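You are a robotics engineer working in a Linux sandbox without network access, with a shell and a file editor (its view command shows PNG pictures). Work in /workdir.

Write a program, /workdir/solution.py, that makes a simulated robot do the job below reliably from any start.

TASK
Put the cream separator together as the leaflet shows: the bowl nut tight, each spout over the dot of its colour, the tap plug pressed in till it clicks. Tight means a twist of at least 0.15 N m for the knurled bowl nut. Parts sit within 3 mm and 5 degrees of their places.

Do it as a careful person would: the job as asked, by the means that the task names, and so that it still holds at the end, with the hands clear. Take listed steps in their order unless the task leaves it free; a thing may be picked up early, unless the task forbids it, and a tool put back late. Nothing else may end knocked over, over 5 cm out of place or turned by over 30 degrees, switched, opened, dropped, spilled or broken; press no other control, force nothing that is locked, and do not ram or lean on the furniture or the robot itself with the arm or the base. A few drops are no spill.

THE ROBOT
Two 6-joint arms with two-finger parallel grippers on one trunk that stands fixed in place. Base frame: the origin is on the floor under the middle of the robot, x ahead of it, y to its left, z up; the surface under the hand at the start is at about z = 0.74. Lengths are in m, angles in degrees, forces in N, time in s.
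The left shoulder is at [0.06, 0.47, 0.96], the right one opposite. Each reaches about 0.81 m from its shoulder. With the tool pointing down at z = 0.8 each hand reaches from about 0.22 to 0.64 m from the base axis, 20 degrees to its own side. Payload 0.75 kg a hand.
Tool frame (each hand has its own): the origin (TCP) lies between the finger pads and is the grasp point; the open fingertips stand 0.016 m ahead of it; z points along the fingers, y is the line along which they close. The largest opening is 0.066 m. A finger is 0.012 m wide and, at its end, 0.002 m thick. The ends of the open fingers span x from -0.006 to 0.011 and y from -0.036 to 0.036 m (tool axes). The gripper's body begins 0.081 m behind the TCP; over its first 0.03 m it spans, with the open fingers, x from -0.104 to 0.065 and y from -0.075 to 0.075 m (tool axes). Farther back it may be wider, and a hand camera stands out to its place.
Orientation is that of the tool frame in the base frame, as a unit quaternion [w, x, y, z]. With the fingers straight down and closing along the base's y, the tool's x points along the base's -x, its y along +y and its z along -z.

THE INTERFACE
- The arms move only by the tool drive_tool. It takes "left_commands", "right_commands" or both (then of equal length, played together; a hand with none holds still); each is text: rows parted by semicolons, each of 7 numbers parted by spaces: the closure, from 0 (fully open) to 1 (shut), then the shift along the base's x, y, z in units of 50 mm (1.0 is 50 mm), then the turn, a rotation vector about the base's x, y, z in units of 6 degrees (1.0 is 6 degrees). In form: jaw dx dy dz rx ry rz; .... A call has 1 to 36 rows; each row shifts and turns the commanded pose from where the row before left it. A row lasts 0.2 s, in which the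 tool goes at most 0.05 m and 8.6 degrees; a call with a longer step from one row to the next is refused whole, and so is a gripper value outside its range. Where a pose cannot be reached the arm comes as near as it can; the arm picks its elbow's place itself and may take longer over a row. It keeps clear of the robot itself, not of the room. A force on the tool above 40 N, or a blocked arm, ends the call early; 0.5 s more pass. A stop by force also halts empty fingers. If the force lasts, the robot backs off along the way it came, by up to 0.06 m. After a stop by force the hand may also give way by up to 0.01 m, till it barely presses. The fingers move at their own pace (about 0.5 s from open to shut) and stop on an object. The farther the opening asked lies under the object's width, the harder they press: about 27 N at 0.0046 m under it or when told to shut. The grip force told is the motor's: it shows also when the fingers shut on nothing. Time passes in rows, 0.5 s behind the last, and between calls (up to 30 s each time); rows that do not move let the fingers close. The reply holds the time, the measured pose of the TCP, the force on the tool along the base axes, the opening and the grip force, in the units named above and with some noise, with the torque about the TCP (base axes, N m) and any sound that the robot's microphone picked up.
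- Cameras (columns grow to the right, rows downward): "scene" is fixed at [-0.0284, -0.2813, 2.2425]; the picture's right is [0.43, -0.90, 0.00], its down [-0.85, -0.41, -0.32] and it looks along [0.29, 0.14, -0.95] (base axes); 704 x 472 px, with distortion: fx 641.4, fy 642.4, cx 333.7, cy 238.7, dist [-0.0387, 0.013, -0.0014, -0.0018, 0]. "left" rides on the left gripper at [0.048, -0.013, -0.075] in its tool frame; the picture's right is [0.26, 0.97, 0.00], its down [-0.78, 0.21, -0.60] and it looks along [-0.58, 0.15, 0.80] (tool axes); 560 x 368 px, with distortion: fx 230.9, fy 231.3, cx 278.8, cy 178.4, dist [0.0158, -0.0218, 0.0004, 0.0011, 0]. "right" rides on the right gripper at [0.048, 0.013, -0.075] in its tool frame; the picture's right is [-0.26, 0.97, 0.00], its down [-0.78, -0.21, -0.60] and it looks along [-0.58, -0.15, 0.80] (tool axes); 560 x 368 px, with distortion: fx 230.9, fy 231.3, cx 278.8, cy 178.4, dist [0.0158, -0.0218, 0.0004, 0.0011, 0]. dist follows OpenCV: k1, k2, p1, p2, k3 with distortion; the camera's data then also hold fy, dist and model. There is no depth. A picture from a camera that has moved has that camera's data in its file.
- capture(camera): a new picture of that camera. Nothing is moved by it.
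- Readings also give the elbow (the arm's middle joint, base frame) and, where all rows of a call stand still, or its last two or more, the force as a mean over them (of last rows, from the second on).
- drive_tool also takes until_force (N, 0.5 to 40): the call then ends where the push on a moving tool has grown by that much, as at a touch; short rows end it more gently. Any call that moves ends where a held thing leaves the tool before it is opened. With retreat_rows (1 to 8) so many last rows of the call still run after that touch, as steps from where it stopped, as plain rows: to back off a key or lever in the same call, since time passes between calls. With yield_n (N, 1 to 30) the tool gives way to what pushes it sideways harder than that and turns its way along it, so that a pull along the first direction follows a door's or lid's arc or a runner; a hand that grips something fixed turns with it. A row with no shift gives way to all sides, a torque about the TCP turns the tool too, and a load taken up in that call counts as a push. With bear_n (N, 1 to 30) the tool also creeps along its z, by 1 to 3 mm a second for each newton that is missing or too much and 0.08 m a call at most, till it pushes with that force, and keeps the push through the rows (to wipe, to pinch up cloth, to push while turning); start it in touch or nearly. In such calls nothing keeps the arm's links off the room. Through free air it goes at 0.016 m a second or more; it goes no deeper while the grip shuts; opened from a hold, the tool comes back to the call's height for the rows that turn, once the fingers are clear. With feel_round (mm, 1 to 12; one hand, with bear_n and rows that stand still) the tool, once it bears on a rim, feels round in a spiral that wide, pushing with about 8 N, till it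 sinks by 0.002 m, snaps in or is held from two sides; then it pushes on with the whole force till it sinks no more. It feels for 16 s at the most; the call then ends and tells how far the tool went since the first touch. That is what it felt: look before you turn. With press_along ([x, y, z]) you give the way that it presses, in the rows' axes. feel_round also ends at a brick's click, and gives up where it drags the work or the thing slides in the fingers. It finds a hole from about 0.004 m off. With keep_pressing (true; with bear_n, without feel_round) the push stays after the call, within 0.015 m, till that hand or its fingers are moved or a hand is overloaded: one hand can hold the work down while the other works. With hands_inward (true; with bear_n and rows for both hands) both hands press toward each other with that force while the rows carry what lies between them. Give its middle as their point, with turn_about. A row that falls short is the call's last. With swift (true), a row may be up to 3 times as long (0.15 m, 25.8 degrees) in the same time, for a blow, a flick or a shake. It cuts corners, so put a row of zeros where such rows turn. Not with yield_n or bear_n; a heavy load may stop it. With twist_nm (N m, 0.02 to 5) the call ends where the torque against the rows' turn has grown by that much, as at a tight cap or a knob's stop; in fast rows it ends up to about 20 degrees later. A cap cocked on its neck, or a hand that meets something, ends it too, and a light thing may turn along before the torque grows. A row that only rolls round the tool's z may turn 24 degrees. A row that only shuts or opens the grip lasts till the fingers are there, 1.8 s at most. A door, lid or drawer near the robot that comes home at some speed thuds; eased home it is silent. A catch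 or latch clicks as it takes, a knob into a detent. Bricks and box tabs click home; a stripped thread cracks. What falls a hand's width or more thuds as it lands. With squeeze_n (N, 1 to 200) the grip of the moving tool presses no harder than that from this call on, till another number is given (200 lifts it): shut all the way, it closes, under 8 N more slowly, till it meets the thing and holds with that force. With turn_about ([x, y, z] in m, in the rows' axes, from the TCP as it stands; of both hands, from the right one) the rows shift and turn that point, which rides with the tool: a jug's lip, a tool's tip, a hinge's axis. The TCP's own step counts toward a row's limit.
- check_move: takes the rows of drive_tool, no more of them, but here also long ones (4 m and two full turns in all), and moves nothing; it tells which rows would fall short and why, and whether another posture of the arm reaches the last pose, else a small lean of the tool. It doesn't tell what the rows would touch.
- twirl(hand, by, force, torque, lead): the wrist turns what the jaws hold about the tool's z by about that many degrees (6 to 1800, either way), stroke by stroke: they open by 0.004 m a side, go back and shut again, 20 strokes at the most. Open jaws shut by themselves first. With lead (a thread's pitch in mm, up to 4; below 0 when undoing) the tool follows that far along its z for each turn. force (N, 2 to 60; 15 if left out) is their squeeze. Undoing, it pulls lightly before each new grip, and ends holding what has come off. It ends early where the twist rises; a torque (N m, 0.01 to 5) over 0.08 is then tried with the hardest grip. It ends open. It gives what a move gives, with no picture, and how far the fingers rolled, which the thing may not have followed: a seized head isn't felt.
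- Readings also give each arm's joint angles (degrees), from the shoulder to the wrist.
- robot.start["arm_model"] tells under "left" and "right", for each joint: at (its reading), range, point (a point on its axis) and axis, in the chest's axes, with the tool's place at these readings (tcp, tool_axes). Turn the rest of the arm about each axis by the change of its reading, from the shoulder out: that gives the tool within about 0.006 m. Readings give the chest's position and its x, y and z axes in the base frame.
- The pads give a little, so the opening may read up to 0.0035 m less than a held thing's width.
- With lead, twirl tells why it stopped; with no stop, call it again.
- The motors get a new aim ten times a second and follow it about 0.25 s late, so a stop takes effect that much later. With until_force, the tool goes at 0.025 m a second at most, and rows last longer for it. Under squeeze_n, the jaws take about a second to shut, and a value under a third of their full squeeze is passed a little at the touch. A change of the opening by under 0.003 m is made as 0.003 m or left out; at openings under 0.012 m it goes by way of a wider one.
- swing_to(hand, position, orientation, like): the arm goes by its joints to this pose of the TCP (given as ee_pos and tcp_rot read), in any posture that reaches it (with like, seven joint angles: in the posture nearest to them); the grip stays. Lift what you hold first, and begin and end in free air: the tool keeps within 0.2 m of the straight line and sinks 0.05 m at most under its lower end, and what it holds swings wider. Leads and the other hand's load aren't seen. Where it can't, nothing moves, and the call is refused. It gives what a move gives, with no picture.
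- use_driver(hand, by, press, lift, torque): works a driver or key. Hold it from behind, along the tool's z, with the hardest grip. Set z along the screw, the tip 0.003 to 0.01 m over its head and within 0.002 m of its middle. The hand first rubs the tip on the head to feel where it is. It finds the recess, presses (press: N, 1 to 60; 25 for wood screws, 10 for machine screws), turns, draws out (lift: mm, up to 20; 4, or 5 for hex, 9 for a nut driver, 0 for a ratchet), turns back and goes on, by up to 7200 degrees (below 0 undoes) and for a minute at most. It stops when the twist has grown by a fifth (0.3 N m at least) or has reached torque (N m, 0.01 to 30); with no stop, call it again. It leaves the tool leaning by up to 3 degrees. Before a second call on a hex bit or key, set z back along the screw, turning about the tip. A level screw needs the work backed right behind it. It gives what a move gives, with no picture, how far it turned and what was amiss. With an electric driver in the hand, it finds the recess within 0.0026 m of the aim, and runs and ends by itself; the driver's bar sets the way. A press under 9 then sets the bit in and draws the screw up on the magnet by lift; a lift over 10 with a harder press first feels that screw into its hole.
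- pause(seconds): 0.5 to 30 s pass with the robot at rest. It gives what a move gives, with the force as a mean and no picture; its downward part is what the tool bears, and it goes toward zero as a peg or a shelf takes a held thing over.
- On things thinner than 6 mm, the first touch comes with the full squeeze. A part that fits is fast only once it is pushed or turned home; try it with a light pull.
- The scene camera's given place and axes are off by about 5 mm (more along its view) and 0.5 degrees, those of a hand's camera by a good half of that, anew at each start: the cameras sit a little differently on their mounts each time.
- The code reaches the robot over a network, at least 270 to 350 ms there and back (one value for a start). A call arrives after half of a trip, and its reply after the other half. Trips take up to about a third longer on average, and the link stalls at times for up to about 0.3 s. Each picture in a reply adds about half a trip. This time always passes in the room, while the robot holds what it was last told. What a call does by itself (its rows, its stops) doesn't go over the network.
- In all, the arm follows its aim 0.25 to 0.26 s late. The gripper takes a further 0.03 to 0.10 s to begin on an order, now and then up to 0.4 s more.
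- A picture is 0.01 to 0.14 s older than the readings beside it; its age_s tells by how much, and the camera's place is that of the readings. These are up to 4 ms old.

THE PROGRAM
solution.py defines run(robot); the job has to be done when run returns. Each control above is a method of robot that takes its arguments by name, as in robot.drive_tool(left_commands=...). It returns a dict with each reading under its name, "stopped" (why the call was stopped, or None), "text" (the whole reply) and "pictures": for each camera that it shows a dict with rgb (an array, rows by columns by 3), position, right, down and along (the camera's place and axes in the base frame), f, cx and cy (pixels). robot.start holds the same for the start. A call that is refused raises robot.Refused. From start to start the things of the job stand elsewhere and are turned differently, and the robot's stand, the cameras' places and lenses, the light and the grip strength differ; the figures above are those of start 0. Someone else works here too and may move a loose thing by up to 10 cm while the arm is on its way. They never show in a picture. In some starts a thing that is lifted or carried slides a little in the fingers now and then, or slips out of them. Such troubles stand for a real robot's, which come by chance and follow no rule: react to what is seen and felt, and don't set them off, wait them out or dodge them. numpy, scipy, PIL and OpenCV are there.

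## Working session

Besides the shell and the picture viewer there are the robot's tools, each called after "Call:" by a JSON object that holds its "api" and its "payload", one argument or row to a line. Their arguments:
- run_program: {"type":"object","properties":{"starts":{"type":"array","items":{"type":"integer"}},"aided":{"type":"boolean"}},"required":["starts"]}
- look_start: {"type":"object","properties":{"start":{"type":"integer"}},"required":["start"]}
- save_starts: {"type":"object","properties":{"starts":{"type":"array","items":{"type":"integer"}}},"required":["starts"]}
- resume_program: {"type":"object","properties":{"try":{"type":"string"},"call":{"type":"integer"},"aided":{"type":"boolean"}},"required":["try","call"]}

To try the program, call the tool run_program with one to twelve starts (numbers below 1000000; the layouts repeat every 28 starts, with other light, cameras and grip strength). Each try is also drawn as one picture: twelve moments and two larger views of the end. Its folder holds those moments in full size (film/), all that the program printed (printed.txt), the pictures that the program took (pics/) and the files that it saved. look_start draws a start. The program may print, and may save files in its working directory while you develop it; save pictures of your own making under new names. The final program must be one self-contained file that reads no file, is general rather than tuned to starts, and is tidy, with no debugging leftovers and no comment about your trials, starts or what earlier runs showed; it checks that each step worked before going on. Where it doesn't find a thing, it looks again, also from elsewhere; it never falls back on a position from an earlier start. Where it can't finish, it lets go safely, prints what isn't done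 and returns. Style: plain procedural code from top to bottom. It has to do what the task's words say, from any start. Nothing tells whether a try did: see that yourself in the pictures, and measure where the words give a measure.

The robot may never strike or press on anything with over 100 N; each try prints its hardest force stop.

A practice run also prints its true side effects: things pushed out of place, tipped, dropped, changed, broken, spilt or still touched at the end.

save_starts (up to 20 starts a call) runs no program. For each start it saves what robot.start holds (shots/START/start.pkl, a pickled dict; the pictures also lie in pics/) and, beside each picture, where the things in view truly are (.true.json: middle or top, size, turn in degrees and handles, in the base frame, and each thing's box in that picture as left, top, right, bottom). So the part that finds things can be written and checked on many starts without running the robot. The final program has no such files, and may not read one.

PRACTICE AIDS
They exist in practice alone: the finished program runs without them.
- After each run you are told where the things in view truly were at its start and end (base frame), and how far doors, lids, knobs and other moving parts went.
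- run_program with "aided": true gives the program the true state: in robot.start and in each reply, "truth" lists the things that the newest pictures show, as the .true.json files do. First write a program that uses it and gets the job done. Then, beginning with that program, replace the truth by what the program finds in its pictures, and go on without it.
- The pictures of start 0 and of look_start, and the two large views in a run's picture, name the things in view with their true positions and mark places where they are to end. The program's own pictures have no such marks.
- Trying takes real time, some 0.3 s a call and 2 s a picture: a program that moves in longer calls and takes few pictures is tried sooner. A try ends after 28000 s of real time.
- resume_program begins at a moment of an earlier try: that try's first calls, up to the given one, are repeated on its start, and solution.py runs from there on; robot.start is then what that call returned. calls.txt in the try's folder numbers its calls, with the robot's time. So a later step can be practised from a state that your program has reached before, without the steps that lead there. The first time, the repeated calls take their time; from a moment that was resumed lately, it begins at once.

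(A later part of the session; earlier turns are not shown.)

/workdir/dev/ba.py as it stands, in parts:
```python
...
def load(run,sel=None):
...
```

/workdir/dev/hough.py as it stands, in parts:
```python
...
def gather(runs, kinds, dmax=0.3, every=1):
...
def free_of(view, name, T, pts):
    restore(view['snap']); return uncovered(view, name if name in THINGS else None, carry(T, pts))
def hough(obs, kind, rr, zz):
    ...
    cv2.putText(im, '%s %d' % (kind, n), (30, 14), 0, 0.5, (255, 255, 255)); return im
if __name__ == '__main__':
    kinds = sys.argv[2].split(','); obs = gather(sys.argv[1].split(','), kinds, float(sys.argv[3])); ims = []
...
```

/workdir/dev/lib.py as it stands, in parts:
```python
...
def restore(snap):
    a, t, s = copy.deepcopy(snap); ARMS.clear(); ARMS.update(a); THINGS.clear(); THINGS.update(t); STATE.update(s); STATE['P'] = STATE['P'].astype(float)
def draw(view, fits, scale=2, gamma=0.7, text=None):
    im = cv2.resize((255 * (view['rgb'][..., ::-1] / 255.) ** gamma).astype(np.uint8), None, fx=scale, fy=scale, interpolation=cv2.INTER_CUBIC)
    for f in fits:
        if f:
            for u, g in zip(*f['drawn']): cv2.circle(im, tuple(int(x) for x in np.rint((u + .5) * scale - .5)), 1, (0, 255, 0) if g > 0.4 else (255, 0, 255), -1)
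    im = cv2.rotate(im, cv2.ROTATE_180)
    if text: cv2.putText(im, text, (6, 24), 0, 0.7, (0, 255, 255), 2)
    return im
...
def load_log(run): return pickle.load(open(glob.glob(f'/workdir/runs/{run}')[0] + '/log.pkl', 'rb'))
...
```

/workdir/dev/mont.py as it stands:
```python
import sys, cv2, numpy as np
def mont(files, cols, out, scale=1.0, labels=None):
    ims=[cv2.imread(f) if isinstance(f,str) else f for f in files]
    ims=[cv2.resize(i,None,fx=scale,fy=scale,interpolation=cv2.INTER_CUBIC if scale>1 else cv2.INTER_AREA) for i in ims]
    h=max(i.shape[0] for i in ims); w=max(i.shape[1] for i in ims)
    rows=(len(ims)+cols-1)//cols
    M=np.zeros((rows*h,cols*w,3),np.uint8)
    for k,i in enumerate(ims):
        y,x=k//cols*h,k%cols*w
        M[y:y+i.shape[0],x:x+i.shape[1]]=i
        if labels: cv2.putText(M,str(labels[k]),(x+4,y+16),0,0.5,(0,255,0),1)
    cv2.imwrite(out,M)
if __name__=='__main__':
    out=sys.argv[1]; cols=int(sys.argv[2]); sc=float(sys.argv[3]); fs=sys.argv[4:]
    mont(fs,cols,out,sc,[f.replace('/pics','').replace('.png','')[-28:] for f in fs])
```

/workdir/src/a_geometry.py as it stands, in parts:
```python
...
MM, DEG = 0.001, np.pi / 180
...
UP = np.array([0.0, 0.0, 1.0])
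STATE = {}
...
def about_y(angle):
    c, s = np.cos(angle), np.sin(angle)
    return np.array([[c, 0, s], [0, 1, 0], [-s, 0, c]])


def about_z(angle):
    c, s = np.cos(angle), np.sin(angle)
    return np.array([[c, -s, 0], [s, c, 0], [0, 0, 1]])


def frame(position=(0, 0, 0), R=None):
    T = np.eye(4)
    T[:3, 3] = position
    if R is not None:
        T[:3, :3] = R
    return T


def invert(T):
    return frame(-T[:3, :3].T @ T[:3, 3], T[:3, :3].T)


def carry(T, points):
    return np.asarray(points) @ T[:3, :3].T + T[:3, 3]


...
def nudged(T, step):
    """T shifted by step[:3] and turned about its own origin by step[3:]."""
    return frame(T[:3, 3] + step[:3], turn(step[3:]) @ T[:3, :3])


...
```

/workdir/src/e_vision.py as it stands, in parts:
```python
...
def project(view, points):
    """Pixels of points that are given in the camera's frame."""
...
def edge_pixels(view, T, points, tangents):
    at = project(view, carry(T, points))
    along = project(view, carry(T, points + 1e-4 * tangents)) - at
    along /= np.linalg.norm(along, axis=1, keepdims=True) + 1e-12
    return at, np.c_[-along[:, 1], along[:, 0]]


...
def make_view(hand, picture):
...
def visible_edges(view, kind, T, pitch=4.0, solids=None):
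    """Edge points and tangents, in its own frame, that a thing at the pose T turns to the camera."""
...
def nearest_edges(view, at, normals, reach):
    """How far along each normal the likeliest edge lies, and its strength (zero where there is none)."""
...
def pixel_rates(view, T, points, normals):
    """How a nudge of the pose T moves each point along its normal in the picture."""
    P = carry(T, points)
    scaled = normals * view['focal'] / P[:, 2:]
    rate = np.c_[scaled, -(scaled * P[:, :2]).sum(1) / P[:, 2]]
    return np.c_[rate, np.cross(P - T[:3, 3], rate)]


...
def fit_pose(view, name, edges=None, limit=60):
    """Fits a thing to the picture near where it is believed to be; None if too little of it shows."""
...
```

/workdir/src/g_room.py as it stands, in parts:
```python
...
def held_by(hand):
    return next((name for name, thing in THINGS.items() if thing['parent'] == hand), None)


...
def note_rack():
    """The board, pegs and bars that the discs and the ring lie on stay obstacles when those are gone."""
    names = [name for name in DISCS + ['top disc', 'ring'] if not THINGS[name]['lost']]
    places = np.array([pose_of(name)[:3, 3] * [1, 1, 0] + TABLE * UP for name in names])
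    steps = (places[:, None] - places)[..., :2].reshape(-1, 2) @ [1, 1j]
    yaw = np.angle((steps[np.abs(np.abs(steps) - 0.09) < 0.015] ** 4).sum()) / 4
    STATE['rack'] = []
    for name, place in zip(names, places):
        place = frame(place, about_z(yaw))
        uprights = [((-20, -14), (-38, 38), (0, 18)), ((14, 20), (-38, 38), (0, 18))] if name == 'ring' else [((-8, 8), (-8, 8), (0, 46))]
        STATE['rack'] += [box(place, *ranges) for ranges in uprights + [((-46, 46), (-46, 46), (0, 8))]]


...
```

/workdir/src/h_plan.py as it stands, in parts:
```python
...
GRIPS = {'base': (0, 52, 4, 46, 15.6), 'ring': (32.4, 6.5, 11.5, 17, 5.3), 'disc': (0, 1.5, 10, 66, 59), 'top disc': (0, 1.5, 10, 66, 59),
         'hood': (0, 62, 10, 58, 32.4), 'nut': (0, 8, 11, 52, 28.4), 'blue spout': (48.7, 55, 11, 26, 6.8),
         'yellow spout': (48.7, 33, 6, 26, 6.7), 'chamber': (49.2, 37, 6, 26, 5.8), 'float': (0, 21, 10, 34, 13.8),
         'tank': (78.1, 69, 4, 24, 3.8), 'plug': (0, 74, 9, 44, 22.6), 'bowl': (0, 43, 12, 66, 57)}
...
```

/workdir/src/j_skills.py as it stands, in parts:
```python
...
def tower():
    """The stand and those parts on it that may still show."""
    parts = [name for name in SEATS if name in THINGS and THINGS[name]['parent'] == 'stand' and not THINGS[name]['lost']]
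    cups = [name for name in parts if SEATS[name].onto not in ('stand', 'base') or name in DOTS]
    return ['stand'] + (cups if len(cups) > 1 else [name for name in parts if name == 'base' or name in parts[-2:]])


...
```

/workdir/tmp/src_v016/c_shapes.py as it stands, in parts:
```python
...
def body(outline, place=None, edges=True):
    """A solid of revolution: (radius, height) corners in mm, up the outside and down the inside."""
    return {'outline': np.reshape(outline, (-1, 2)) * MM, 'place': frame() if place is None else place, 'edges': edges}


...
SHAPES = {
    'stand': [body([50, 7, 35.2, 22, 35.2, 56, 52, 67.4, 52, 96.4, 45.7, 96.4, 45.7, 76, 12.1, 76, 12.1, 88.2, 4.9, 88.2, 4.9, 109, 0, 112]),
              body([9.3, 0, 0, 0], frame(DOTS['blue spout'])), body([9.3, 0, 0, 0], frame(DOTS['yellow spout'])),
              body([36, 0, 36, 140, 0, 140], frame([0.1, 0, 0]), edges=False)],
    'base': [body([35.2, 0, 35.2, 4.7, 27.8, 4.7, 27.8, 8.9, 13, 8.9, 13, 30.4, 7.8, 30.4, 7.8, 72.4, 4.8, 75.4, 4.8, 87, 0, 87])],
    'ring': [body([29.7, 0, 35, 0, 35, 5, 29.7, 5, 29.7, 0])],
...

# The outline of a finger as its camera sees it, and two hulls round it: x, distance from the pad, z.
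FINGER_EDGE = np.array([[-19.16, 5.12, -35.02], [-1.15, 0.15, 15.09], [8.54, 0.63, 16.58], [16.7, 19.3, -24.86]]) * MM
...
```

View /workdir/tmp/m.png

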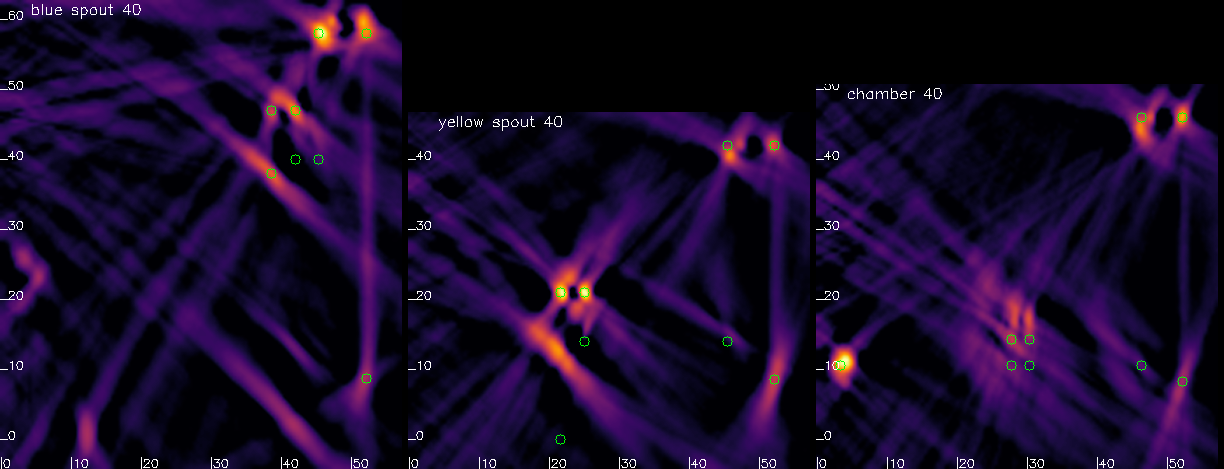

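```bash
cd /workdir; cat > dev/ba3.py <<'EOF'
exec(open('/workdir/dev/hough.py').read().split("if __name__")[0])
PIPE = dict(ph=44, ps=6, pr=6, pl=116, pi=4)
SPEC = {
 'blue spout': ("l 0 l z R z R H r H r f a f a g b g b c i c i 0 l 0", dict(l=45, z=8, R=52, H=58, r=46, f=41, a=41, g=48, b=38, c=38, i=42, **dict(PIPE, ph=46)), 'R l f'),
 'yellow spout': ("l 0 l z R z R H r H r f a f a g b g b c i c i 0 l 0", dict(l=45, z=8, R=52, H=42, r=46, f=15, a=24.5, g=21.5, b=21.5, c=12, i=42, **dict(PIPE, ph=27)), 'R l i'),
 'chamber': ("l 0 l z R z R H r H r f a f a g b g b f h f", dict(l=45, z=8, R=52, H=46, r=46, f=11, a=30, g=17, b=27, h=3.2), 'R H l'),
 'tank': ("l 0 l z b z R a R H r H r c d f s f s g h g", dict(l=45, z=8, b=50, R=80, a=50, H=80, r=76.2, c=50, d=47.8, f=11, s=9.9, g=25.6, h=4.5), 'R H l z'),
 'stand': ("F 7 c g c a R b R H r H r f w f w W s W s T 0 U", dict(F=50, c=35.2, g=22, a=56, R=52, b=67.4, H=97, r=45.7, f=76, w=12.1, W=88.2, s=4.9, T=109, U=112, dx=-43.3, dy=62.4, dz=7.2, dr=9.3), 'R H'),
 'float': ("R 0 R a r a r H 0 H", dict(R=25, a=10.9, r=6.9, H=26), 'R H'),
 'plug': ("0 0 t 0 t a c a c b s b s d R d R H 0 H", dict(t=4.2, a=14, c=7.7, b=18.3, s=5.2, d=65.5, R=11.3, H=82), 'H'),
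 'base': ("R 0 R a p a p b c b c d t d t e s f s H 0 H", dict(R=35.2, a=4.7, p=27.8, b=8.9, c=13, d=30.4, t=7.8, e=72.4, s=4.8, f=75.4, H=87), 'H'),
 'hood': ("R 0 R a r b r H h H", dict(R=35.3, a=27.5, r=16.2, b=54.3, H=66, h=7.8), 'H'),
 'nut': ("R 0 R H h H", dict(R=14.6, H=13, h=4.4), 'H'),
 'ring': ("r 0 R 0 R H r H r 0", dict(r=29.7, R=35, H=5), 'R'),
 'disc': ("R 0 R e r H h H", dict(R=29.6, e=2, r=12.8, H=24.3, h=8.5), 'R'),
 'top disc': ("R 0 R e r H r T h T", dict(R=29.6, e=2, r=11.6, H=24.3, T=34.3, h=8.1), 'R'),
}
def build(kind, p):
    out = [body([p[w] if w in p else float(w) for w in SPEC[kind][0].split()])]
    if 'spout' in kind:
        out.append(body([p['pr'], 54, p['pr'], p['pl'], p['pi'], p['pl']], frame([0, 0, p['ph'] * MM], about_y((90 + p['ps']) * DEG))))
    if kind == 'stand':
        out += [body([p['dr'], 0, 0, 0], frame(np.array([p['dx'], s * p['dy'], p['dz']]) * MM)) for s in (1, -1)] + SHAPES['stand'][3:]
    return out
def morph(A, B, pts):
    """moves edge points of shape A to shape B"""
    best = np.full(len(pts), np.inf); out = pts.copy()
    for a, b in zip(A, B):
        if not a['edges']: continue
        P = carry(invert(a['place']), pts); rz = np.c_[np.hypot(P[:, 0], P[:, 1]), P[:, 2]]; o = a['outline']; d = np.diff(o, axis=0)
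        t = np.clip(((rz[:, None] - o[:-1]) * d).sum(2) / (d * d).sum(1), 0, 1); dist = np.linalg.norm(o[:-1] + t[..., None] * d - rz[:, None], axis=2); k = dist.argmin(1); i = np.arange(len(pts))
        n = b['outline'][k] + t[i, k, None] * np.diff(b['outline'], axis=0)[k]
        Q = carry(b['place'], np.c_[P[:, :2] * (n[:, :1] / np.maximum(rz[:, :1], 1e-9)), n[:, 1]])
        m = dist[i, k] < best; out[m] = Q[m]; best[m] = dist[i, k][m]
    return out
def adjust(kind, obs, reaches):
    _, p0, fixed = SPEC[kind]; p = dict(p0); keys = [k for k in p if k not in fixed.split()]
    if 'spout' in kind: keys.remove('H')
    for it, reach in enumerate(reaches):
        SHAPES[kind] = build(kind, p); alt = [build(kind, dict(p, **{k: p[k] + 0.1})) for k in keys]
        N = np.eye(len(keys)) / 2.0 ** 2; g = np.array([p0[k] - p[k] for k in keys]) / 2.0 ** 2; keep = []; Q = []; sup = np.zeros((2, len(keys)))
        for o in obs:
            _, name, view, T, _ = o
            pts, tan = visible_edges(view, kind, T, 3.0); f = free_of(view, name, T, pts); pts, tan = pts[f], tan[f]
            if len(pts) < 30: continue
            at, nm = edge_pixels(view, T, pts, tan); off, st = nearest_edges(view, at, nm, reach)
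            w = np.minimum(st / 8, 1) / (1 + (off / (0.2 * reach + 0.2)) ** 2); w = w * 60 / (60 + w.sum()) / 0.3 ** 2
            Jp = pixel_rates(view, T, pts, nm); Js = np.array([((project(view, carry(T, morph(SHAPES[kind], B, pts))) - at) * nm).sum(1) / 0.1 for B in alt]).T
            A = np.linalg.inv(Jp.T * w @ Jp + np.diag(1 / np.r_[np.full(3, 3 * MM), np.full(3, 3 * DEG)] ** 2)); B = Jp.T * w @ Js; b = Jp.T * w @ off
            N += Js.T * w @ Js - B.T @ A @ B; g += Js.T * w @ off - B.T @ A @ b; keep.append((o, A, B, b))
            good = np.minimum(st / 5, 1) * np.exp(-(off / 0.9) ** 2); o[4] = good.mean(); Q.append(o[4]); m = np.abs(Js) > 0.3; sup += [good @ m, m.sum(0)]
        ds = np.linalg.solve(N, g) * (it >= 3) * 1.5
        for k, d in zip(keys, ds): p[k] += d
        for o, A, B, b in keep: o[3] = nudged(o[3], 1.5 * A @ (b - B @ ds / 1.5))
    sd = np.sqrt(np.diag(np.linalg.inv(N)))
    print(kind, len(keep), 'Q %.2f (low %.2f)' % (np.mean(Q), np.percentile(Q, 10)), ' '.join('%s=%.2f(%.2f,%.0f%%)' % (k, p[k], s, 100 * u) for k, s, u in zip(keys, sd, sup[0] / np.maximum(sup[1], 1))), flush=True)
    SHAPES[kind] = build(kind, p); return p
def sheet(obs, n=8):
    ims = []
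    for kind, name, view, T, q in obs[::max(1, len(obs) // n)][:n]:
        pts, tan = visible_edges(view, kind, T, 4.0); f = free_of(view, name, T, pts); at, nm = edge_pixels(view, T, pts[f], tan[f]); off, st = nearest_edges(view, at, nm, 1.5)
        im = draw(view, [{'drawn': (at, np.minimum(st / 5, 1) * np.exp(-(off / 0.9) ** 2))}], 3, 0.6); c = (np.array([560, 368]) - at) * 3
        x0, y0 = np.maximum(c.min(0) - 20, 0).astype(int); x1, y1 = (c.max(0) + 20).astype(int); im = im[y0:y1, x0:x1]; s = min(330 / im.shape[1], 280 / im.shape[0])
        im = cv2.resize(im, None, fx=s, fy=s, interpolation=cv2.INTER_AREA); im = np.pad(im, ((0, 281 - im.shape[0]), (0, 331 - im.shape[1]), (0, 0))); cv2.putText(im, '%.2f' % q, (4, 16), 0, 0.5, (0, 255, 255)); ims.append(im)
    return ims
if __name__ == '__main__':
    kinds = sys.argv[2].split(','); allobs = gather(sys.argv[1].split(','), kinds, float(sys.argv[3])); ims = []
    for kind in kinds:
        obs = [o for o in allobs if o[0] == kind]; obs = obs[::len(obs) // 70 + 1]
        adjust(kind, obs, [6, 6, 5, 5, 5, 4, 4, 4, 3, 3, 3, 2, 2, 2, 1.5, 1.5]); ims += sheet(obs, 4)
    mont(ims, 4, '/workdir/tmp/m.png')
EOF
time python dev/ba3.py 016,017 "blue spout,yellow spout,chamber,tank" 0.3
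```

```text
blue spout 36 Q 0.64 (low 0.57) z=8.46(0.06,75%) r=45.80(0.01,71%) a=42.05(0.01,83%) g=46.45(0.02,74%) b=38.89(0.01,73%) c=37.35(0.02,86%) i=43.29(0.03,58%) ph=54.51(0.16,49%) ps=9.74(0.12,50%) pr=6.80(0.02,50%) pl=116.98(0.14,60%) pi=4.67(0.07,67%)
yellow spout 53 Q 0.75 (low 0.68) z=7.74(0.04,92%) r=47.12(0.01,60%) f=14.20(0.02,52%) a=25.03(0.01,80%) g=20.84(0.01,88%) b=21.81(0.01,83%) c=11.77(0.02,83%) ph=33.04(0.19,51%) ps=10.48(0.13,51%) pr=5.97(0.03,48%) pl=117.26(0.14,56%) pi=5.85(0.11,58%)
chamber 50 Q 0.59 (low 0.48) z=7.73(0.04,84%) r=46.00(0.01,42%) f=10.90(0.02,49%) a=30.03(0.01,67%) g=17.05(0.02,60%) b=27.87(0.01,53%) h=3.55(0.03,69%)
tank 22 Q 0.77 (low 0.61) b=51.93(0.12,59%) a=50.10(0.06,71%) r=76.32(0.02,90%) c=50.25(0.02,93%) d=47.87(0.04,73%) f=11.12(0.05,72%) s=10.01(0.02,76%) g=26.07(0.04,77%) h=5.82(0.04,76%)
real	0m36.873s
user	0m35.047s
sys	0m0.599s
```

View /workdir/tmp/m.png

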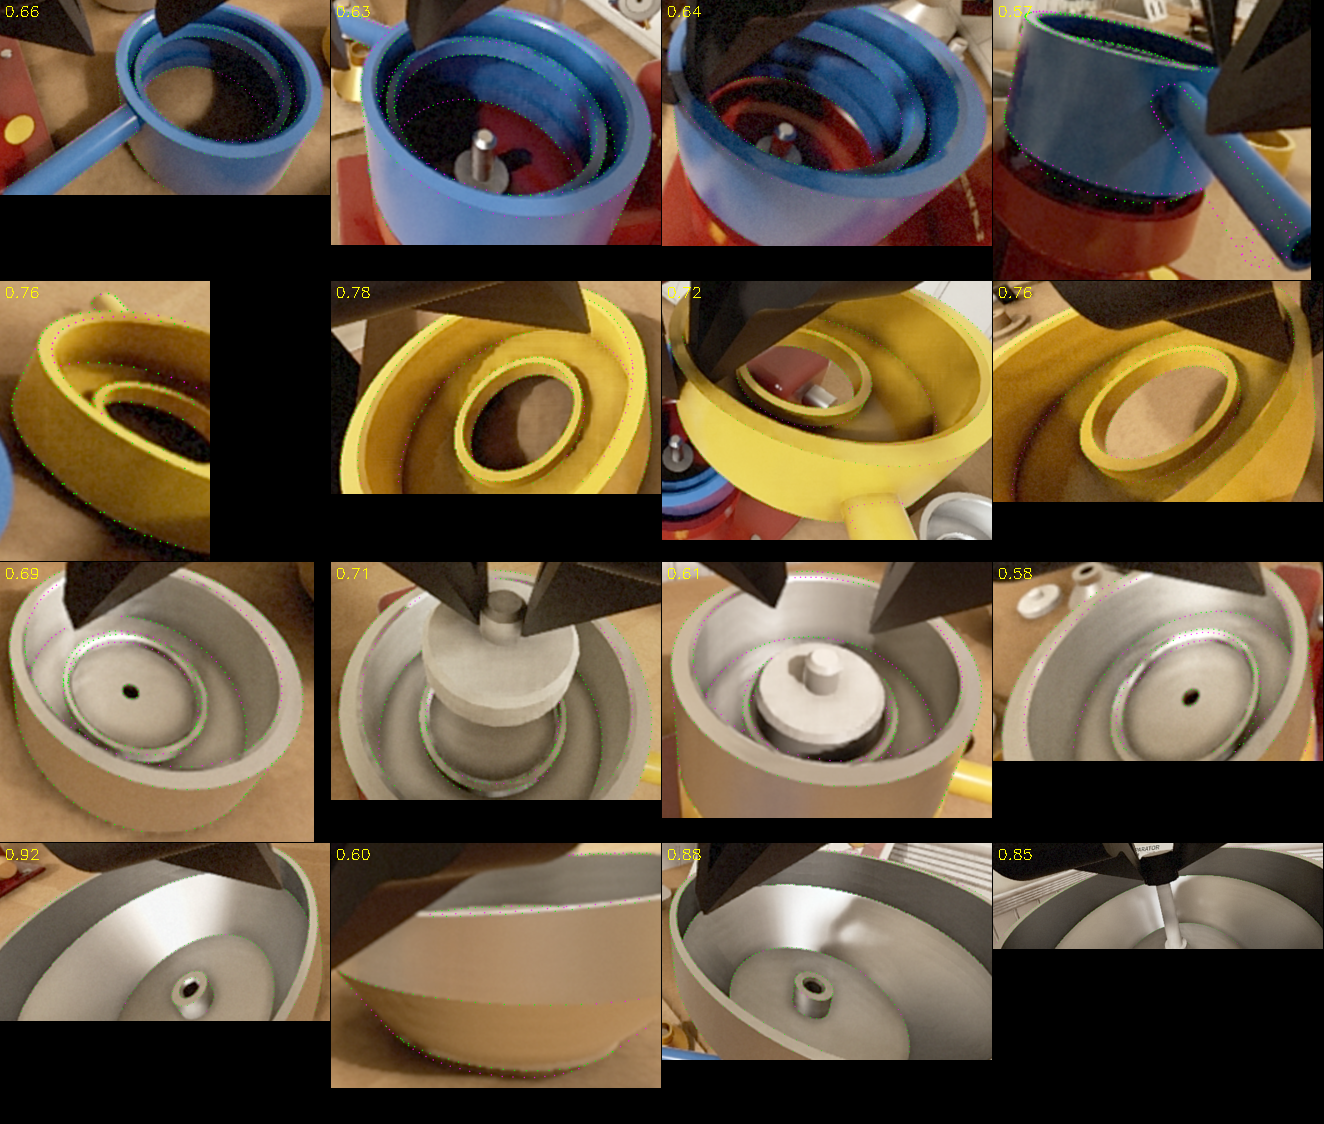

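```bash
cd /workdir; python - <<'EOF'
s=open('dev/ba3.py').read()
s=s.replace('''"l 0 l z R z R H r H r f a f a g b g b c i c i 0 l 0", dict(l=45, z=8, R=52, H=58, r=46, f=41, a=41, g=48, b=38, c=38, i=42, **dict(PIPE, ph=46)), 'R l f')''','''"l 0 l z R z R H q H r k r f a f a g b g b c j c j z i z i 0 l 0", dict(l=45, z=8, R=52, H=58, q=47.3, k=56.5, r=46, f=40.5, a=42, g=46.5, b=39, c=37.4, i=43, j=46, **dict(PIPE, ph=54, ps=10, pl=117)), 'R l f j')''')
s=s.replace('''"l 0 l z R z R H r H r f a f a g b g b c i c i 0 l 0", dict(l=45, z=8, R=52, H=42, r=46, f=15, a=24.5, g=21.5, b=21.5, c=12, i=42, **dict(PIPE, ph=27))''','''"l 0 l z R z R H q H r k r f a f a g b g b c i c i 0 l 0", dict(l=45, z=8, R=52, H=42, q=47.3, k=40.5, r=46, f=15, a=25, g=21, b=22, c=12, i=43, **dict(PIPE, ph=32, ps=10, pl=117))''')
s=s.replace('''"l 0 l z R z R H r H r f a f a g b g b f h f", dict(l=45, z=8, R=52, H=46, r=46,''','''"l 0 l z R z R H q H r k r f a f a g b g b f h f", dict(l=45, z=8, R=52, H=46, q=47.3, k=44.5, r=46,''')
s=s.replace('''R b R H r H r f w f w W s W s T 0 U", dict(F=50,''','''R b R H q H r k r f w f w W s W s T 0 U", dict(q=47.3, k=95.5, F=50,''')
s=s.replace('''            pts, tan = visible_edges(view, kind, T, 3.0); f =''','''            if 'spout' in kind and it in (3, 8):
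                def merit(y):
                    G = T @ frame(R=about_z(y * DEG)); pts, tan = visible_edges(view, kind, G, 3.0); m = np.hypot(pts[:, 0], pts[:, 1]) > 0.06
                    if m.sum() < 5: return 0
                    pts, tan = pts[m], tan[m]; f = free_of(view, name, G, pts)
                    if f.sum() < 5: return 0
                    at, nm = edge_pixels(view, G, pts[f], tan[f]); off, st = nearest_edges(view, at, nm, 3); return (np.minimum(st / 8, 1) * np.exp(-(off / 2) ** 2)).sum() / (f.sum() + 10) - abs(y) * 0.003
                T = o[3] = T @ frame(R=about_z(max(np.arange(-18, 19, 1.5), key=merit) * DEG))
            pts, tan = visible_edges(view, kind, T, 3.0); f =''')
s=s.replace("[6, 6, 5, 5, 5, 4, 4, 4, 3, 3, 3, 2, 2, 2, 1.5, 1.5]","[6, 6, 5, 4, 4, 3, 3, 3, 2, 2, 2, 2, 1.5, 1.5, 1.5, 1.5]")
open('dev/ba3.py','w').write(s)
EOF
(python dev/ba3.py 016,017 "blue spout,yellow spout" 0.36; cp tmp/m.png tmp/m1.png) ; python dev/ba3.py 016,017 "chamber,stand,float,plug" 0.3
```

```text
blue spout 38 Q 0.64 (low 0.56) z=7.41(0.03,35%) q=47.36(0.01,71%) k=56.46(0.02,75%) r=45.85(0.01,69%) a=42.08(0.01,81%) g=44.99(0.02,73%) b=38.89(0.01,73%) c=35.89(0.03,86%) i=42.04(0.03,38%) ph=55.65(0.11,67%) ps=10.56(0.08,67%) pr=6.96(0.02,65%) pl=117.53(0.08,80%) pi=4.82(0.05,85%)
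yellow spout 59 Q 0.75 (low 0.69) z=7.73(0.04,87%) q=47.31(0.01,65%) k=40.42(0.01,87%) r=45.82(0.01,77%) f=15.05(0.02,73%) a=25.04(0.01,87%) g=20.98(0.01,90%) b=21.79(0.01,82%) c=11.88(0.02,83%) ph=32.52(0.14,34%) ps=10.44(0.10,35%) pr=6.08(0.02,34%) pl=117.46(0.12,54%) pi=3.49(0.19,58%)
chamber 50 Q 0.65 (low 0.46) z=7.91(0.05,83%) q=47.34(0.01,66%) k=44.48(0.01,68%) r=45.83(0.01,63%) f=11.13(0.02,50%) a=30.00(0.01,65%) g=17.13(0.02,59%) b=27.82(0.01,52%) h=3.51(0.03,68%)
stand 18 Q 0.57 (low 0.45) q=47.31(0.04,52%) k=95.20(0.06,62%) F=50.30(0.06,58%) c=35.33(0.05,50%) g=20.60(0.14,43%) a=56.24(0.26,23%) b=69.36(0.10,16%) r=46.01(0.04,60%) f=75.69(0.08,51%) w=12.23(0.03,62%) W=87.89(0.07,88%) s=4.99(0.03,73%) T=110.95(0.12,67%) U=112.00(2.00,0%) dx=-44.09(0.13,93%) dy=62.55(0.10,93%) dz=7.69(0.15,94%) dr=9.37(0.04,93%)
float 31 Q 0.70 (low 0.61) a=9.98(0.02,72%) r=6.78(0.02,28%)
plug 20 Q 0.75 (low 0.63) t=4.29(0.08,78%) a=14.00(0.15,66%) c=7.57(0.03,70%) b=18.17(0.14,70%) s=5.05(0.01,77%) d=63.59(0.05,82%) R=11.75(0.03,74%)
```

View /workdir/tmp/m.png

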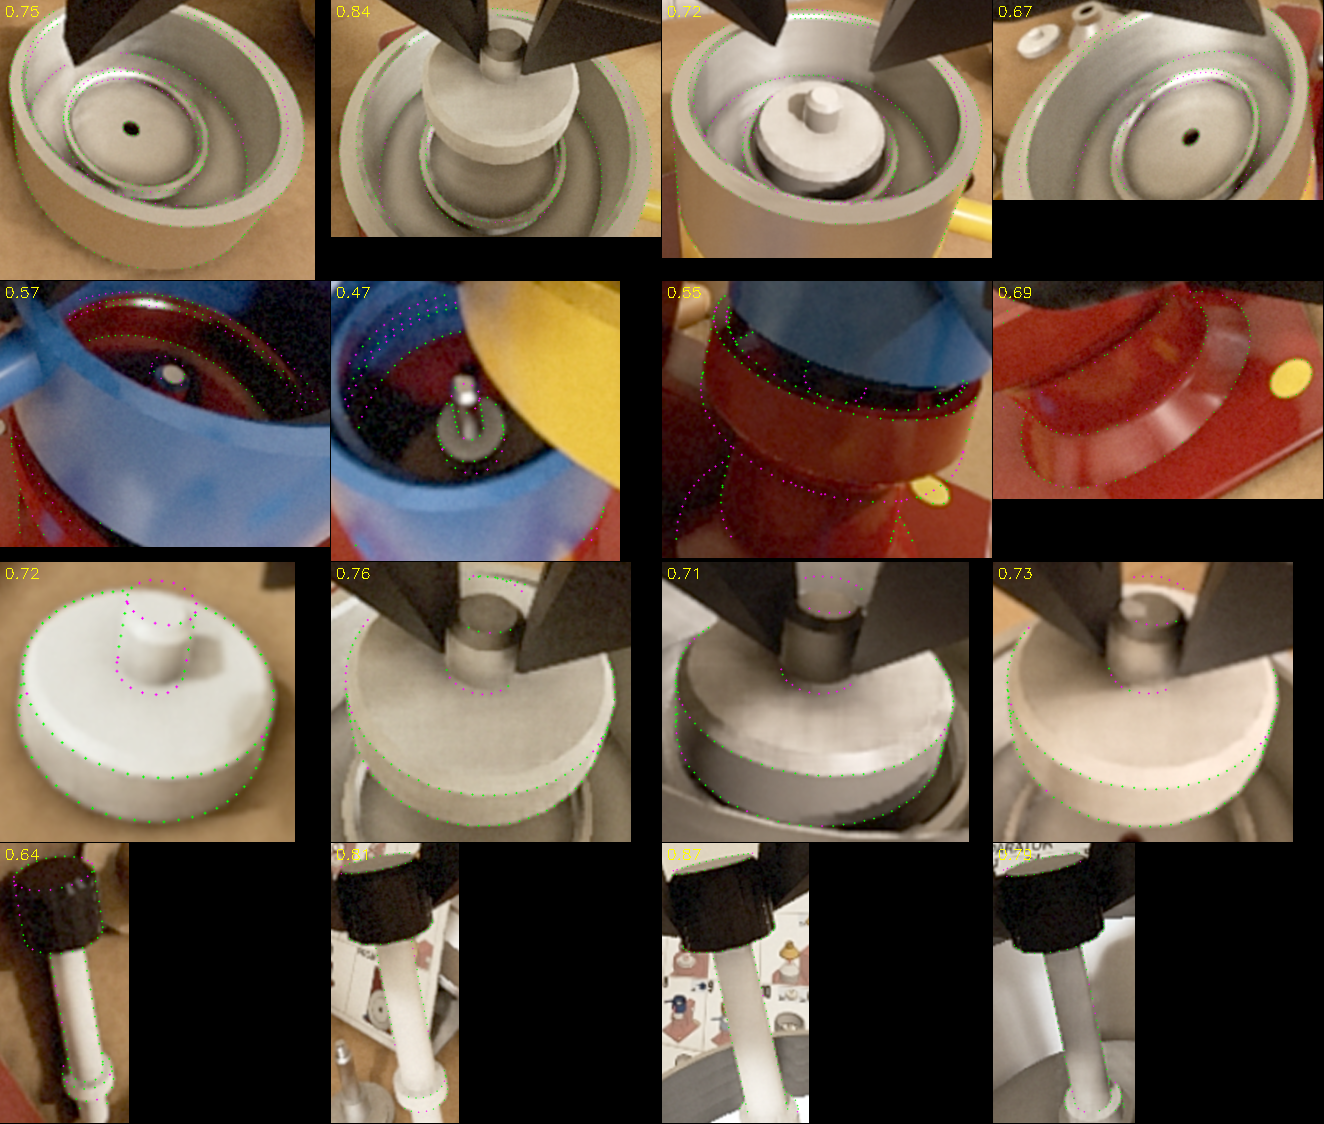

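```bash
cd /workdir; grep -h -A12 '"tap plug"' shots/*/pics/*.true.json | tr -d ' \n' | cut -c1-300; echo; python - <<'EOF'
s=open('dev/ba3.py').read()
s=s.replace('''"R 0 R a r a r H 0 H", dict(R=25, a=10.9, r=6.9, H=26)''','''"R 0 R a q b r b r c s H 0 H", dict(R=25, a=10, q=22.5, b=12, r=7, c=24, s=5, H=26)''')
s=s.replace("f=40.5, a=42, g=46.5, b=39, c=37.4, i=43, j=46, **dict(PIPE, ph=54, ps=10, pl=117)), 'R l f j')","f=39, a=42, g=45, b=39, c=36, i=42, j=46, **dict(PIPE, ph=55.6, ps=10.5, pl=117.5, pr=7, pi=4.8)), 'R l f j')")
s=s.replace("**dict(PIPE, ph=32, ps=10, pl=117))","**dict(PIPE, ph=31.6, ps=10.5, pl=117.5, pr=7, pi=4.8))")
s=s.replace("a=56, R=52, b=67.4, H=97, r=45.7, f=76, w=12.1, W=88.2, s=4.9, T=109, U=112, dx=-43.3, dy=62.4, dz=7.2","a=62, R=52, b=72, H=97, r=45.8, f=76, w=12.1, W=88, s=5, T=111, U=112, dx=-44, dy=62.5, dz=7.5")
s=s.replace("d=65.5, R=11.3, H=82), 'H')","d=64.5, R=12, H=83), 'R')")
open('dev/ba3.py','w').write(s)
EOF
python dev/ba3.py 016,017 "blue spout,yellow spout,stand,float,plug" 0.36;  cp tmp/m.png tmp/m1.png; python dev/ba3.py 009,010,011,012,014 "base,ring,disc,top disc,hood,nut" 0.2
```

```text
{"time_s":0.0,"things":[{"name":"bowlbase","centre":[0.482,0.056,0.783],"size":[0.07,0.07,0.087],"yaw":35.0,"tilt":0,"foot_top_z":[0.74,0.827],"box":[41,70,107,112]},{"name":"sealingring","centre":[0.265,0.351,0.76],"size":[0.07,0.07,0.005],"yaw":-97.0,"tilt":0,"foot_top_z":[0.758,0.763],"box":[281,

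blue spout 38 Q 0.64 (low 0.56) z=7.43(0.03,35%) q=47.36(0.01,71%) k=56.45(0.02,75%) r=45.86(0.01,73%) a=42.07(0.01,80%) g=44.99(0.02,72%) b=38.89(0.01,72%) c=35.88(0.03,86%) i=42.04(0.03,38%) ph=55.87(0.11,68%) ps=10.61(0.08,67%) pr=6.96(0.02,65%) pl=117.59(0.08,83%) pi=4.83(0.05,85%)
yellow spout 59 Q 0.76 (low 0.70) z=7.73(0.04,86%) q=47.30(0.01,65%) k=40.42(0.01,87%) r=45.82(0.01,77%) f=15.05(0.02,74%) a=25.04(0.01,87%) g=20.98(0.01,90%) b=21.78(0.01,82%) c=11.89(0.02,83%) ph=30.44(0.15,35%) ps=9.76(0.11,37%) pr=7.12(0.02,37%) pl=116.51(0.12,61%) pi=4.60(0.12,96%)
stand 31 Q 0.56 (low 0.12) q=47.13(0.04,44%) k=94.92(0.06,55%) F=50.41(0.06,54%) c=35.27(0.05,54%) g=20.01(0.14,45%) a=61.46(0.10,74%) b=75.06(0.06,58%) r=46.29(0.04,48%) f=75.07(0.07,47%) w=12.10(0.03,53%) W=87.84(0.06,78%) s=4.94(0.02,63%) T=110.86(0.10,64%) U=112.00(2.00,0%) dx=-44.18(0.10,83%) dy=62.41(0.08,83%) dz=7.50(0.13,94%) dr=9.38(0.03,83%)
float 36 Q 0.68 (low 0.63) a=10.01(0.02,82%) q=22.96(0.01,69%) b=12.13(0.02,70%) r=7.01(0.02,67%) c=22.10(0.04,76%) s=5.08(0.04,22%)
plug 22 Q 0.69 (low 0.45) t=4.59(0.07,40%) a=14.64(0.18,57%) c=7.79(0.02,64%) b=18.90(0.18,66%) s=5.18(0.01,74%) d=65.31(0.21,76%) H=84.26(0.23,67%)
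base 15 Q 0.69 (low 0.60) R=35.36(0.05,77%) a=4.67(0.10,69%) p=28.22(0.04,66%) b=8.56(0.10,74%) c=13.09(0.03,68%) d=30.16(0.09,65%) t=7.96(0.02,72%) e=72.94(0.05,75%) s=4.53(0.03,54%) f=74.36(0.06,58%)
ring 17 Q 0.75 (low 0.64) r=29.85(0.01,78%) H=4.52(0.04,86%)
disc 50 Q 0.79 (low 0.62) e=3.04(0.02,85%) r=12.98(0.01,77%) H=25.04(0.02,80%) h=8.45(0.01,84%)
top disc 7 Q 0.80 (low 0.75) e=3.09(0.05,75%) r=11.67(0.02,70%) H=24.31(0.08,54%) T=35.26(0.07,90%) h=8.39(0.03,96%)
hood 33 Q 0.86 (low 0.83) R=35.09(0.03,87%) a=28.04(0.03,90%) r=15.97(0.02,85%) b=54.14(0.02,92%) h=8.17(0.02,79%)
nut 38 Q 0.77 (low 0.66) R=14.55(0.02,73%) h=5.06(0.01,88%)
```

View /workdir/tmp/m.png

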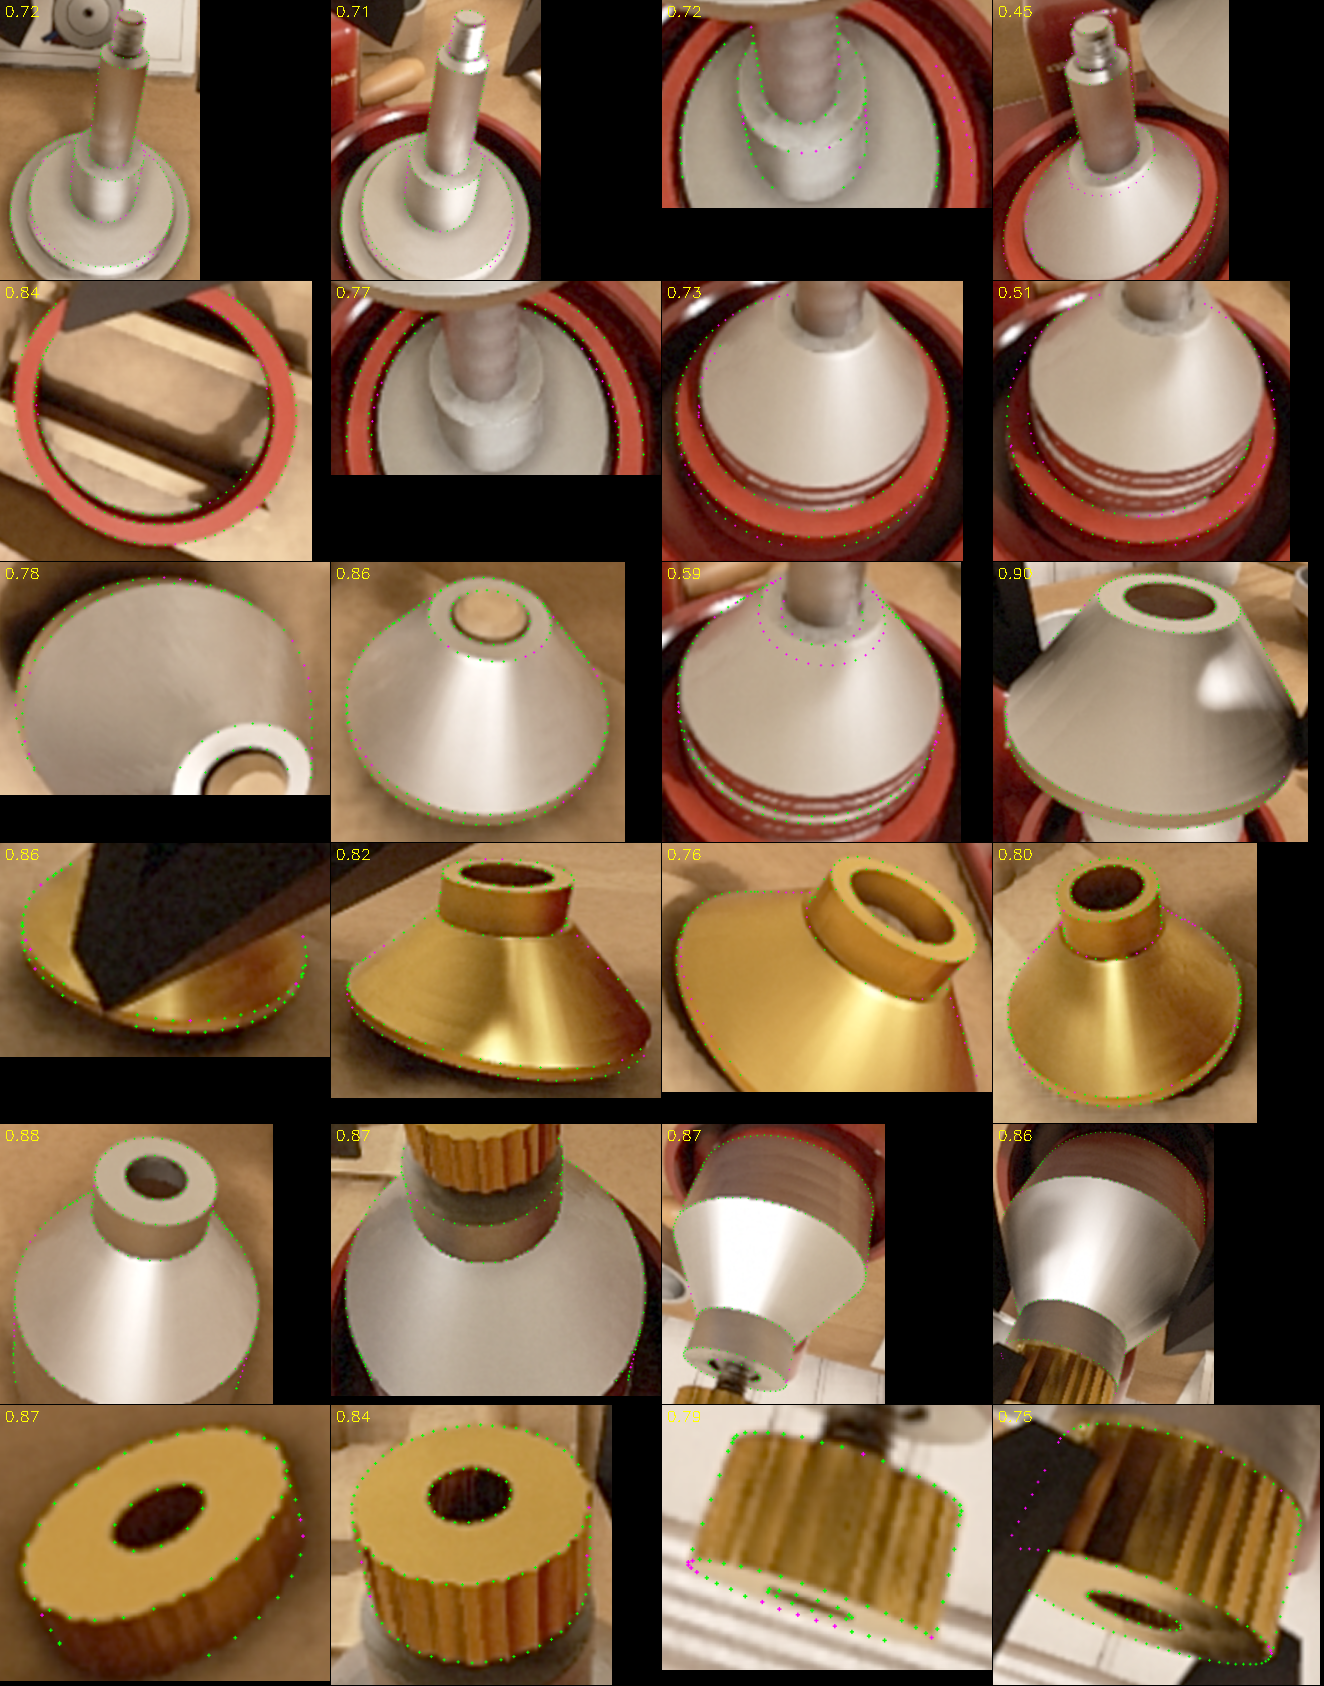

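```bash
cd /workdir; python - <<'EOF'
import glob,json,collections
S=collections.defaultdict(collections.Counter)
for f in glob.glob('shots/*/pics/*.true.json'):
    for t in json.load(open(f))['things']: S[t['name']][(tuple(t['size']),tuple(t['foot_top_z']))]+=1
for k,v in S.items(): print(k,v.most_common(2))
import pickle
for e in pickle.load(open('runs/016_start2/log.pkl','rb'))[::-1]:
    if e[0]=='picture' and e[4]:
        T=[t for t in (e[4]['things'] if isinstance(e[4],dict) else e[4]) if 'plug' in t['name']]
        if T and e[5] in (138,145,160): print(e[5],T[0])
EOF
```

```text
bowl base [(((0.07, 0.07, 0.087), (0.74, 0.827)), 87)]
sealing ring [(((0.07, 0.07, 0.005), (0.758, 0.763)), 90)]
cone disc [(((0.06, 0.06, 0.024), (0.759, 0.784)), 540)]
brass top disc [(((0.06, 0.06, 0.034), (0.759, 0.794)), 90)]
bowl hood [(((0.07, 0.07, 0.066), (0.74, 0.806)), 90)]
skim milk spout [(((0.168, 0.104, 0.058), (0.74, 0.798)), 90)]
cream spout [(((0.168, 0.104, 0.042), (0.74, 0.782)), 90)]
float chamber [(((0.104, 0.104, 0.046), (0.74, 0.786)), 90)]
milk float [(((0.05, 0.05, 0.026), (0.74, 0.766)), 90)]
milk tank [(((0.16, 0.16, 0.08), (0.74, 0.82)), 90)]
knurled bowl nut [(((0.029, 0.029, 0.013), (0.74, 0.753)), 87)]
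tap plug [(((0.024, 0.024, 0.082), (0.738, 0.77)), 3)]
tap stand [(((0.048, 0.048, 0.02), (0.74, 0.76)), 3)]
160 {'name': 'tap plug', 'centre': [0.455, -0.053, 1.004], 'size': [0.024, 0.024, 0.082], 'yaw': -144.0, 'tilt': 0, 'foot_top_z': [0.963, 1.045]}
145 {'name': 'tap plug', 'centre': [0.364, -0.069, 1.086], 'size': [0.024, 0.024, 0.082], 'yaw': -145.0, 'tilt': 4, 'foot_top_z': [1.044, 1.128]}
138 {'name': 'tap plug', 'centre': [0.521, -0.257, 0.75], 'size': [0.024, 0.024, 0.082], 'yaw': -72.0, 'tilt': 85, 'foot_top_z': [0.732, 0.767]}
```

```bash
cd /workdir; python - <<'EOF'
s=open('src/c_shapes.py').read()
a=s.index('DOTS = '); b=s.index('# The outline of a finger')
s=s[:a]+'''def cup(height, inside):
    """A cup that stands with its foot lip in the chamfered rim of the one below."""
    return body([45, 0, 45, 7.8, 52, 7.8, 52, height, 47.3, height, 45.8, height - 1.5] + inside)


def pipe(height):
    return body([7, 56, 7, 117.5, 4.8, 117.5], frame(height * MM * UP, about_y(100.4 * DEG)))


DOTS = {'blue spout': np.array([-44, 62.5, 7.4]) * MM, 'yellow spout': np.array([-44, -62.5, 7.4]) * MM}
SHAPES = {
    'stand': [body([50.3, 7, 35.2, 20.3, 35.2, 61.3, 52, 75, 52, 96.8, 47.3, 96.8, 45.8, 95.3, 45.8, 75.7, 12.1, 75.7, 12.1, 88, 5, 88, 5, 111, 0, 111]),
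              body([9.3, 0, 0, 0], frame(DOTS['blue spout'])), body([9.3, 0, 0, 0], frame(DOTS['yellow spout'])),
              body([36, 0, 36, 140, 0, 140], frame([0.1, 0, 0]), edges=False)],
    'base': [body([35.2, 0, 35.2, 4.8, 28.1, 4.8, 28.1, 8.8, 13, 8.8, 13, 30.2, 8, 30.2, 8, 73, 4.6, 74.6, 4.6, 87, 0, 87])],
    'ring': [body([29.8, 0, 35, 0, 35, 4.8, 29.8, 4.8, 29.8, 0])],
    'disc': [body([29.7, 0, 29.7, 2.6, 13, 24.6, 8.45, 24.6])],
    'top disc': [body([29.7, 0, 29.7, 2.6, 11.7, 24, 11.7, 34.7, 8.4, 34.7])],
    'hood': [body([35.1, 0, 35.1, 28, 16, 54.1, 16, 66, 8.2, 66])],
    'nut': [body([14.55, 0, 14.55, 13, 5, 13])],
    'blue spout': [cup(58, [45.8, 39, 42, 39, 42, 45, 38.9, 45, 38.9, 36, 45.8, 36, 45.8, 8, 42.5, 8, 42.5, 0, 45, 0]), pipe(55.6)],
    'yellow spout': [cup(42, [45.8, 15, 25, 15, 25, 21, 21.8, 21, 21.8, 12, 42.5, 12, 42.5, 0, 45, 0]), pipe(31.6)],
    'chamber': [cup(46, [45.8, 11, 30, 11, 30, 17, 27.8, 17, 27.8, 11, 3.5, 11])],
    'float': [body([25, 0, 25, 10, 23, 12, 7, 12, 7, 24, 5, 26, 0, 26])],
    'tank': [body([45, 0, 45, 8, 52, 8, 80, 50, 80, 80, 76.3, 80, 76.3, 50.2, 47.9, 11.1, 10, 11.1, 10, 26, 5.8, 26])],
    'holder': [body([24, 0, 24, 4.6, 12, 4.6, 12, 20, 4.4, 20])],
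    'plug': [body([0, 0, 4.4, 0, 4.4, 14, 7.6, 14, 7.6, 18.2, 5.05, 18.2, 5.05, 63.7, 11.7, 63.7, 11.7, 82, 0, 82])],
}

'''+s[b:]
open('src/c_shapes.py','w').write(s)
EOF
cat > dev/fpics.py <<'EOF'
# fpics.py RUN kind... : refit logged pictures with the present code from the logged belief, and draw
exec(open('/workdir/dev/lib.py').read())
L=load_log(sys.argv[1]+'*'); P=[e for e in L if e[0]=='picture']; ims=[]
for k in map(int,sys.argv[2].split(',')):
    e=P[k]; restore(e[3]); STATE['heard']=''; view=make_view(e[1],e[2]); fits=[]
    names=[n for n in (held_by('left'),held_by('right')) if n]+tower()
    for n in names:
        f=fit_pose(view,n)
        if f and f['shown']>0.15: fits.append(f); print(k,n,'q %.2f shown %.2f surprise %.0f'%(f['quality'],f['shown'],f['surprise']))
    ims.append(draw(view,fits,1.18,0.6,str(k)))
mont(ims,2,'/workdir/tmp/m.png')
EOF
python dev/fpics.py 017_start23 19,31,33,41
```

```text
19 stand q 0.60 shown 0.29 surprise 1
19 blue spout q 0.54 shown 0.80 surprise 1
31 blue spout q 0.64 shown 0.26 surprise 0
31 yellow spout q 0.72 shown 0.92 surprise 0
33 stand q 0.61 shown 0.32 surprise 2
33 yellow spout q 0.62 shown 0.82 surprise 2
41 chamber q 0.68 shown 0.82 surprise 3
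41 yellow spout q 0.77 shown 0.42 surprise 4
```

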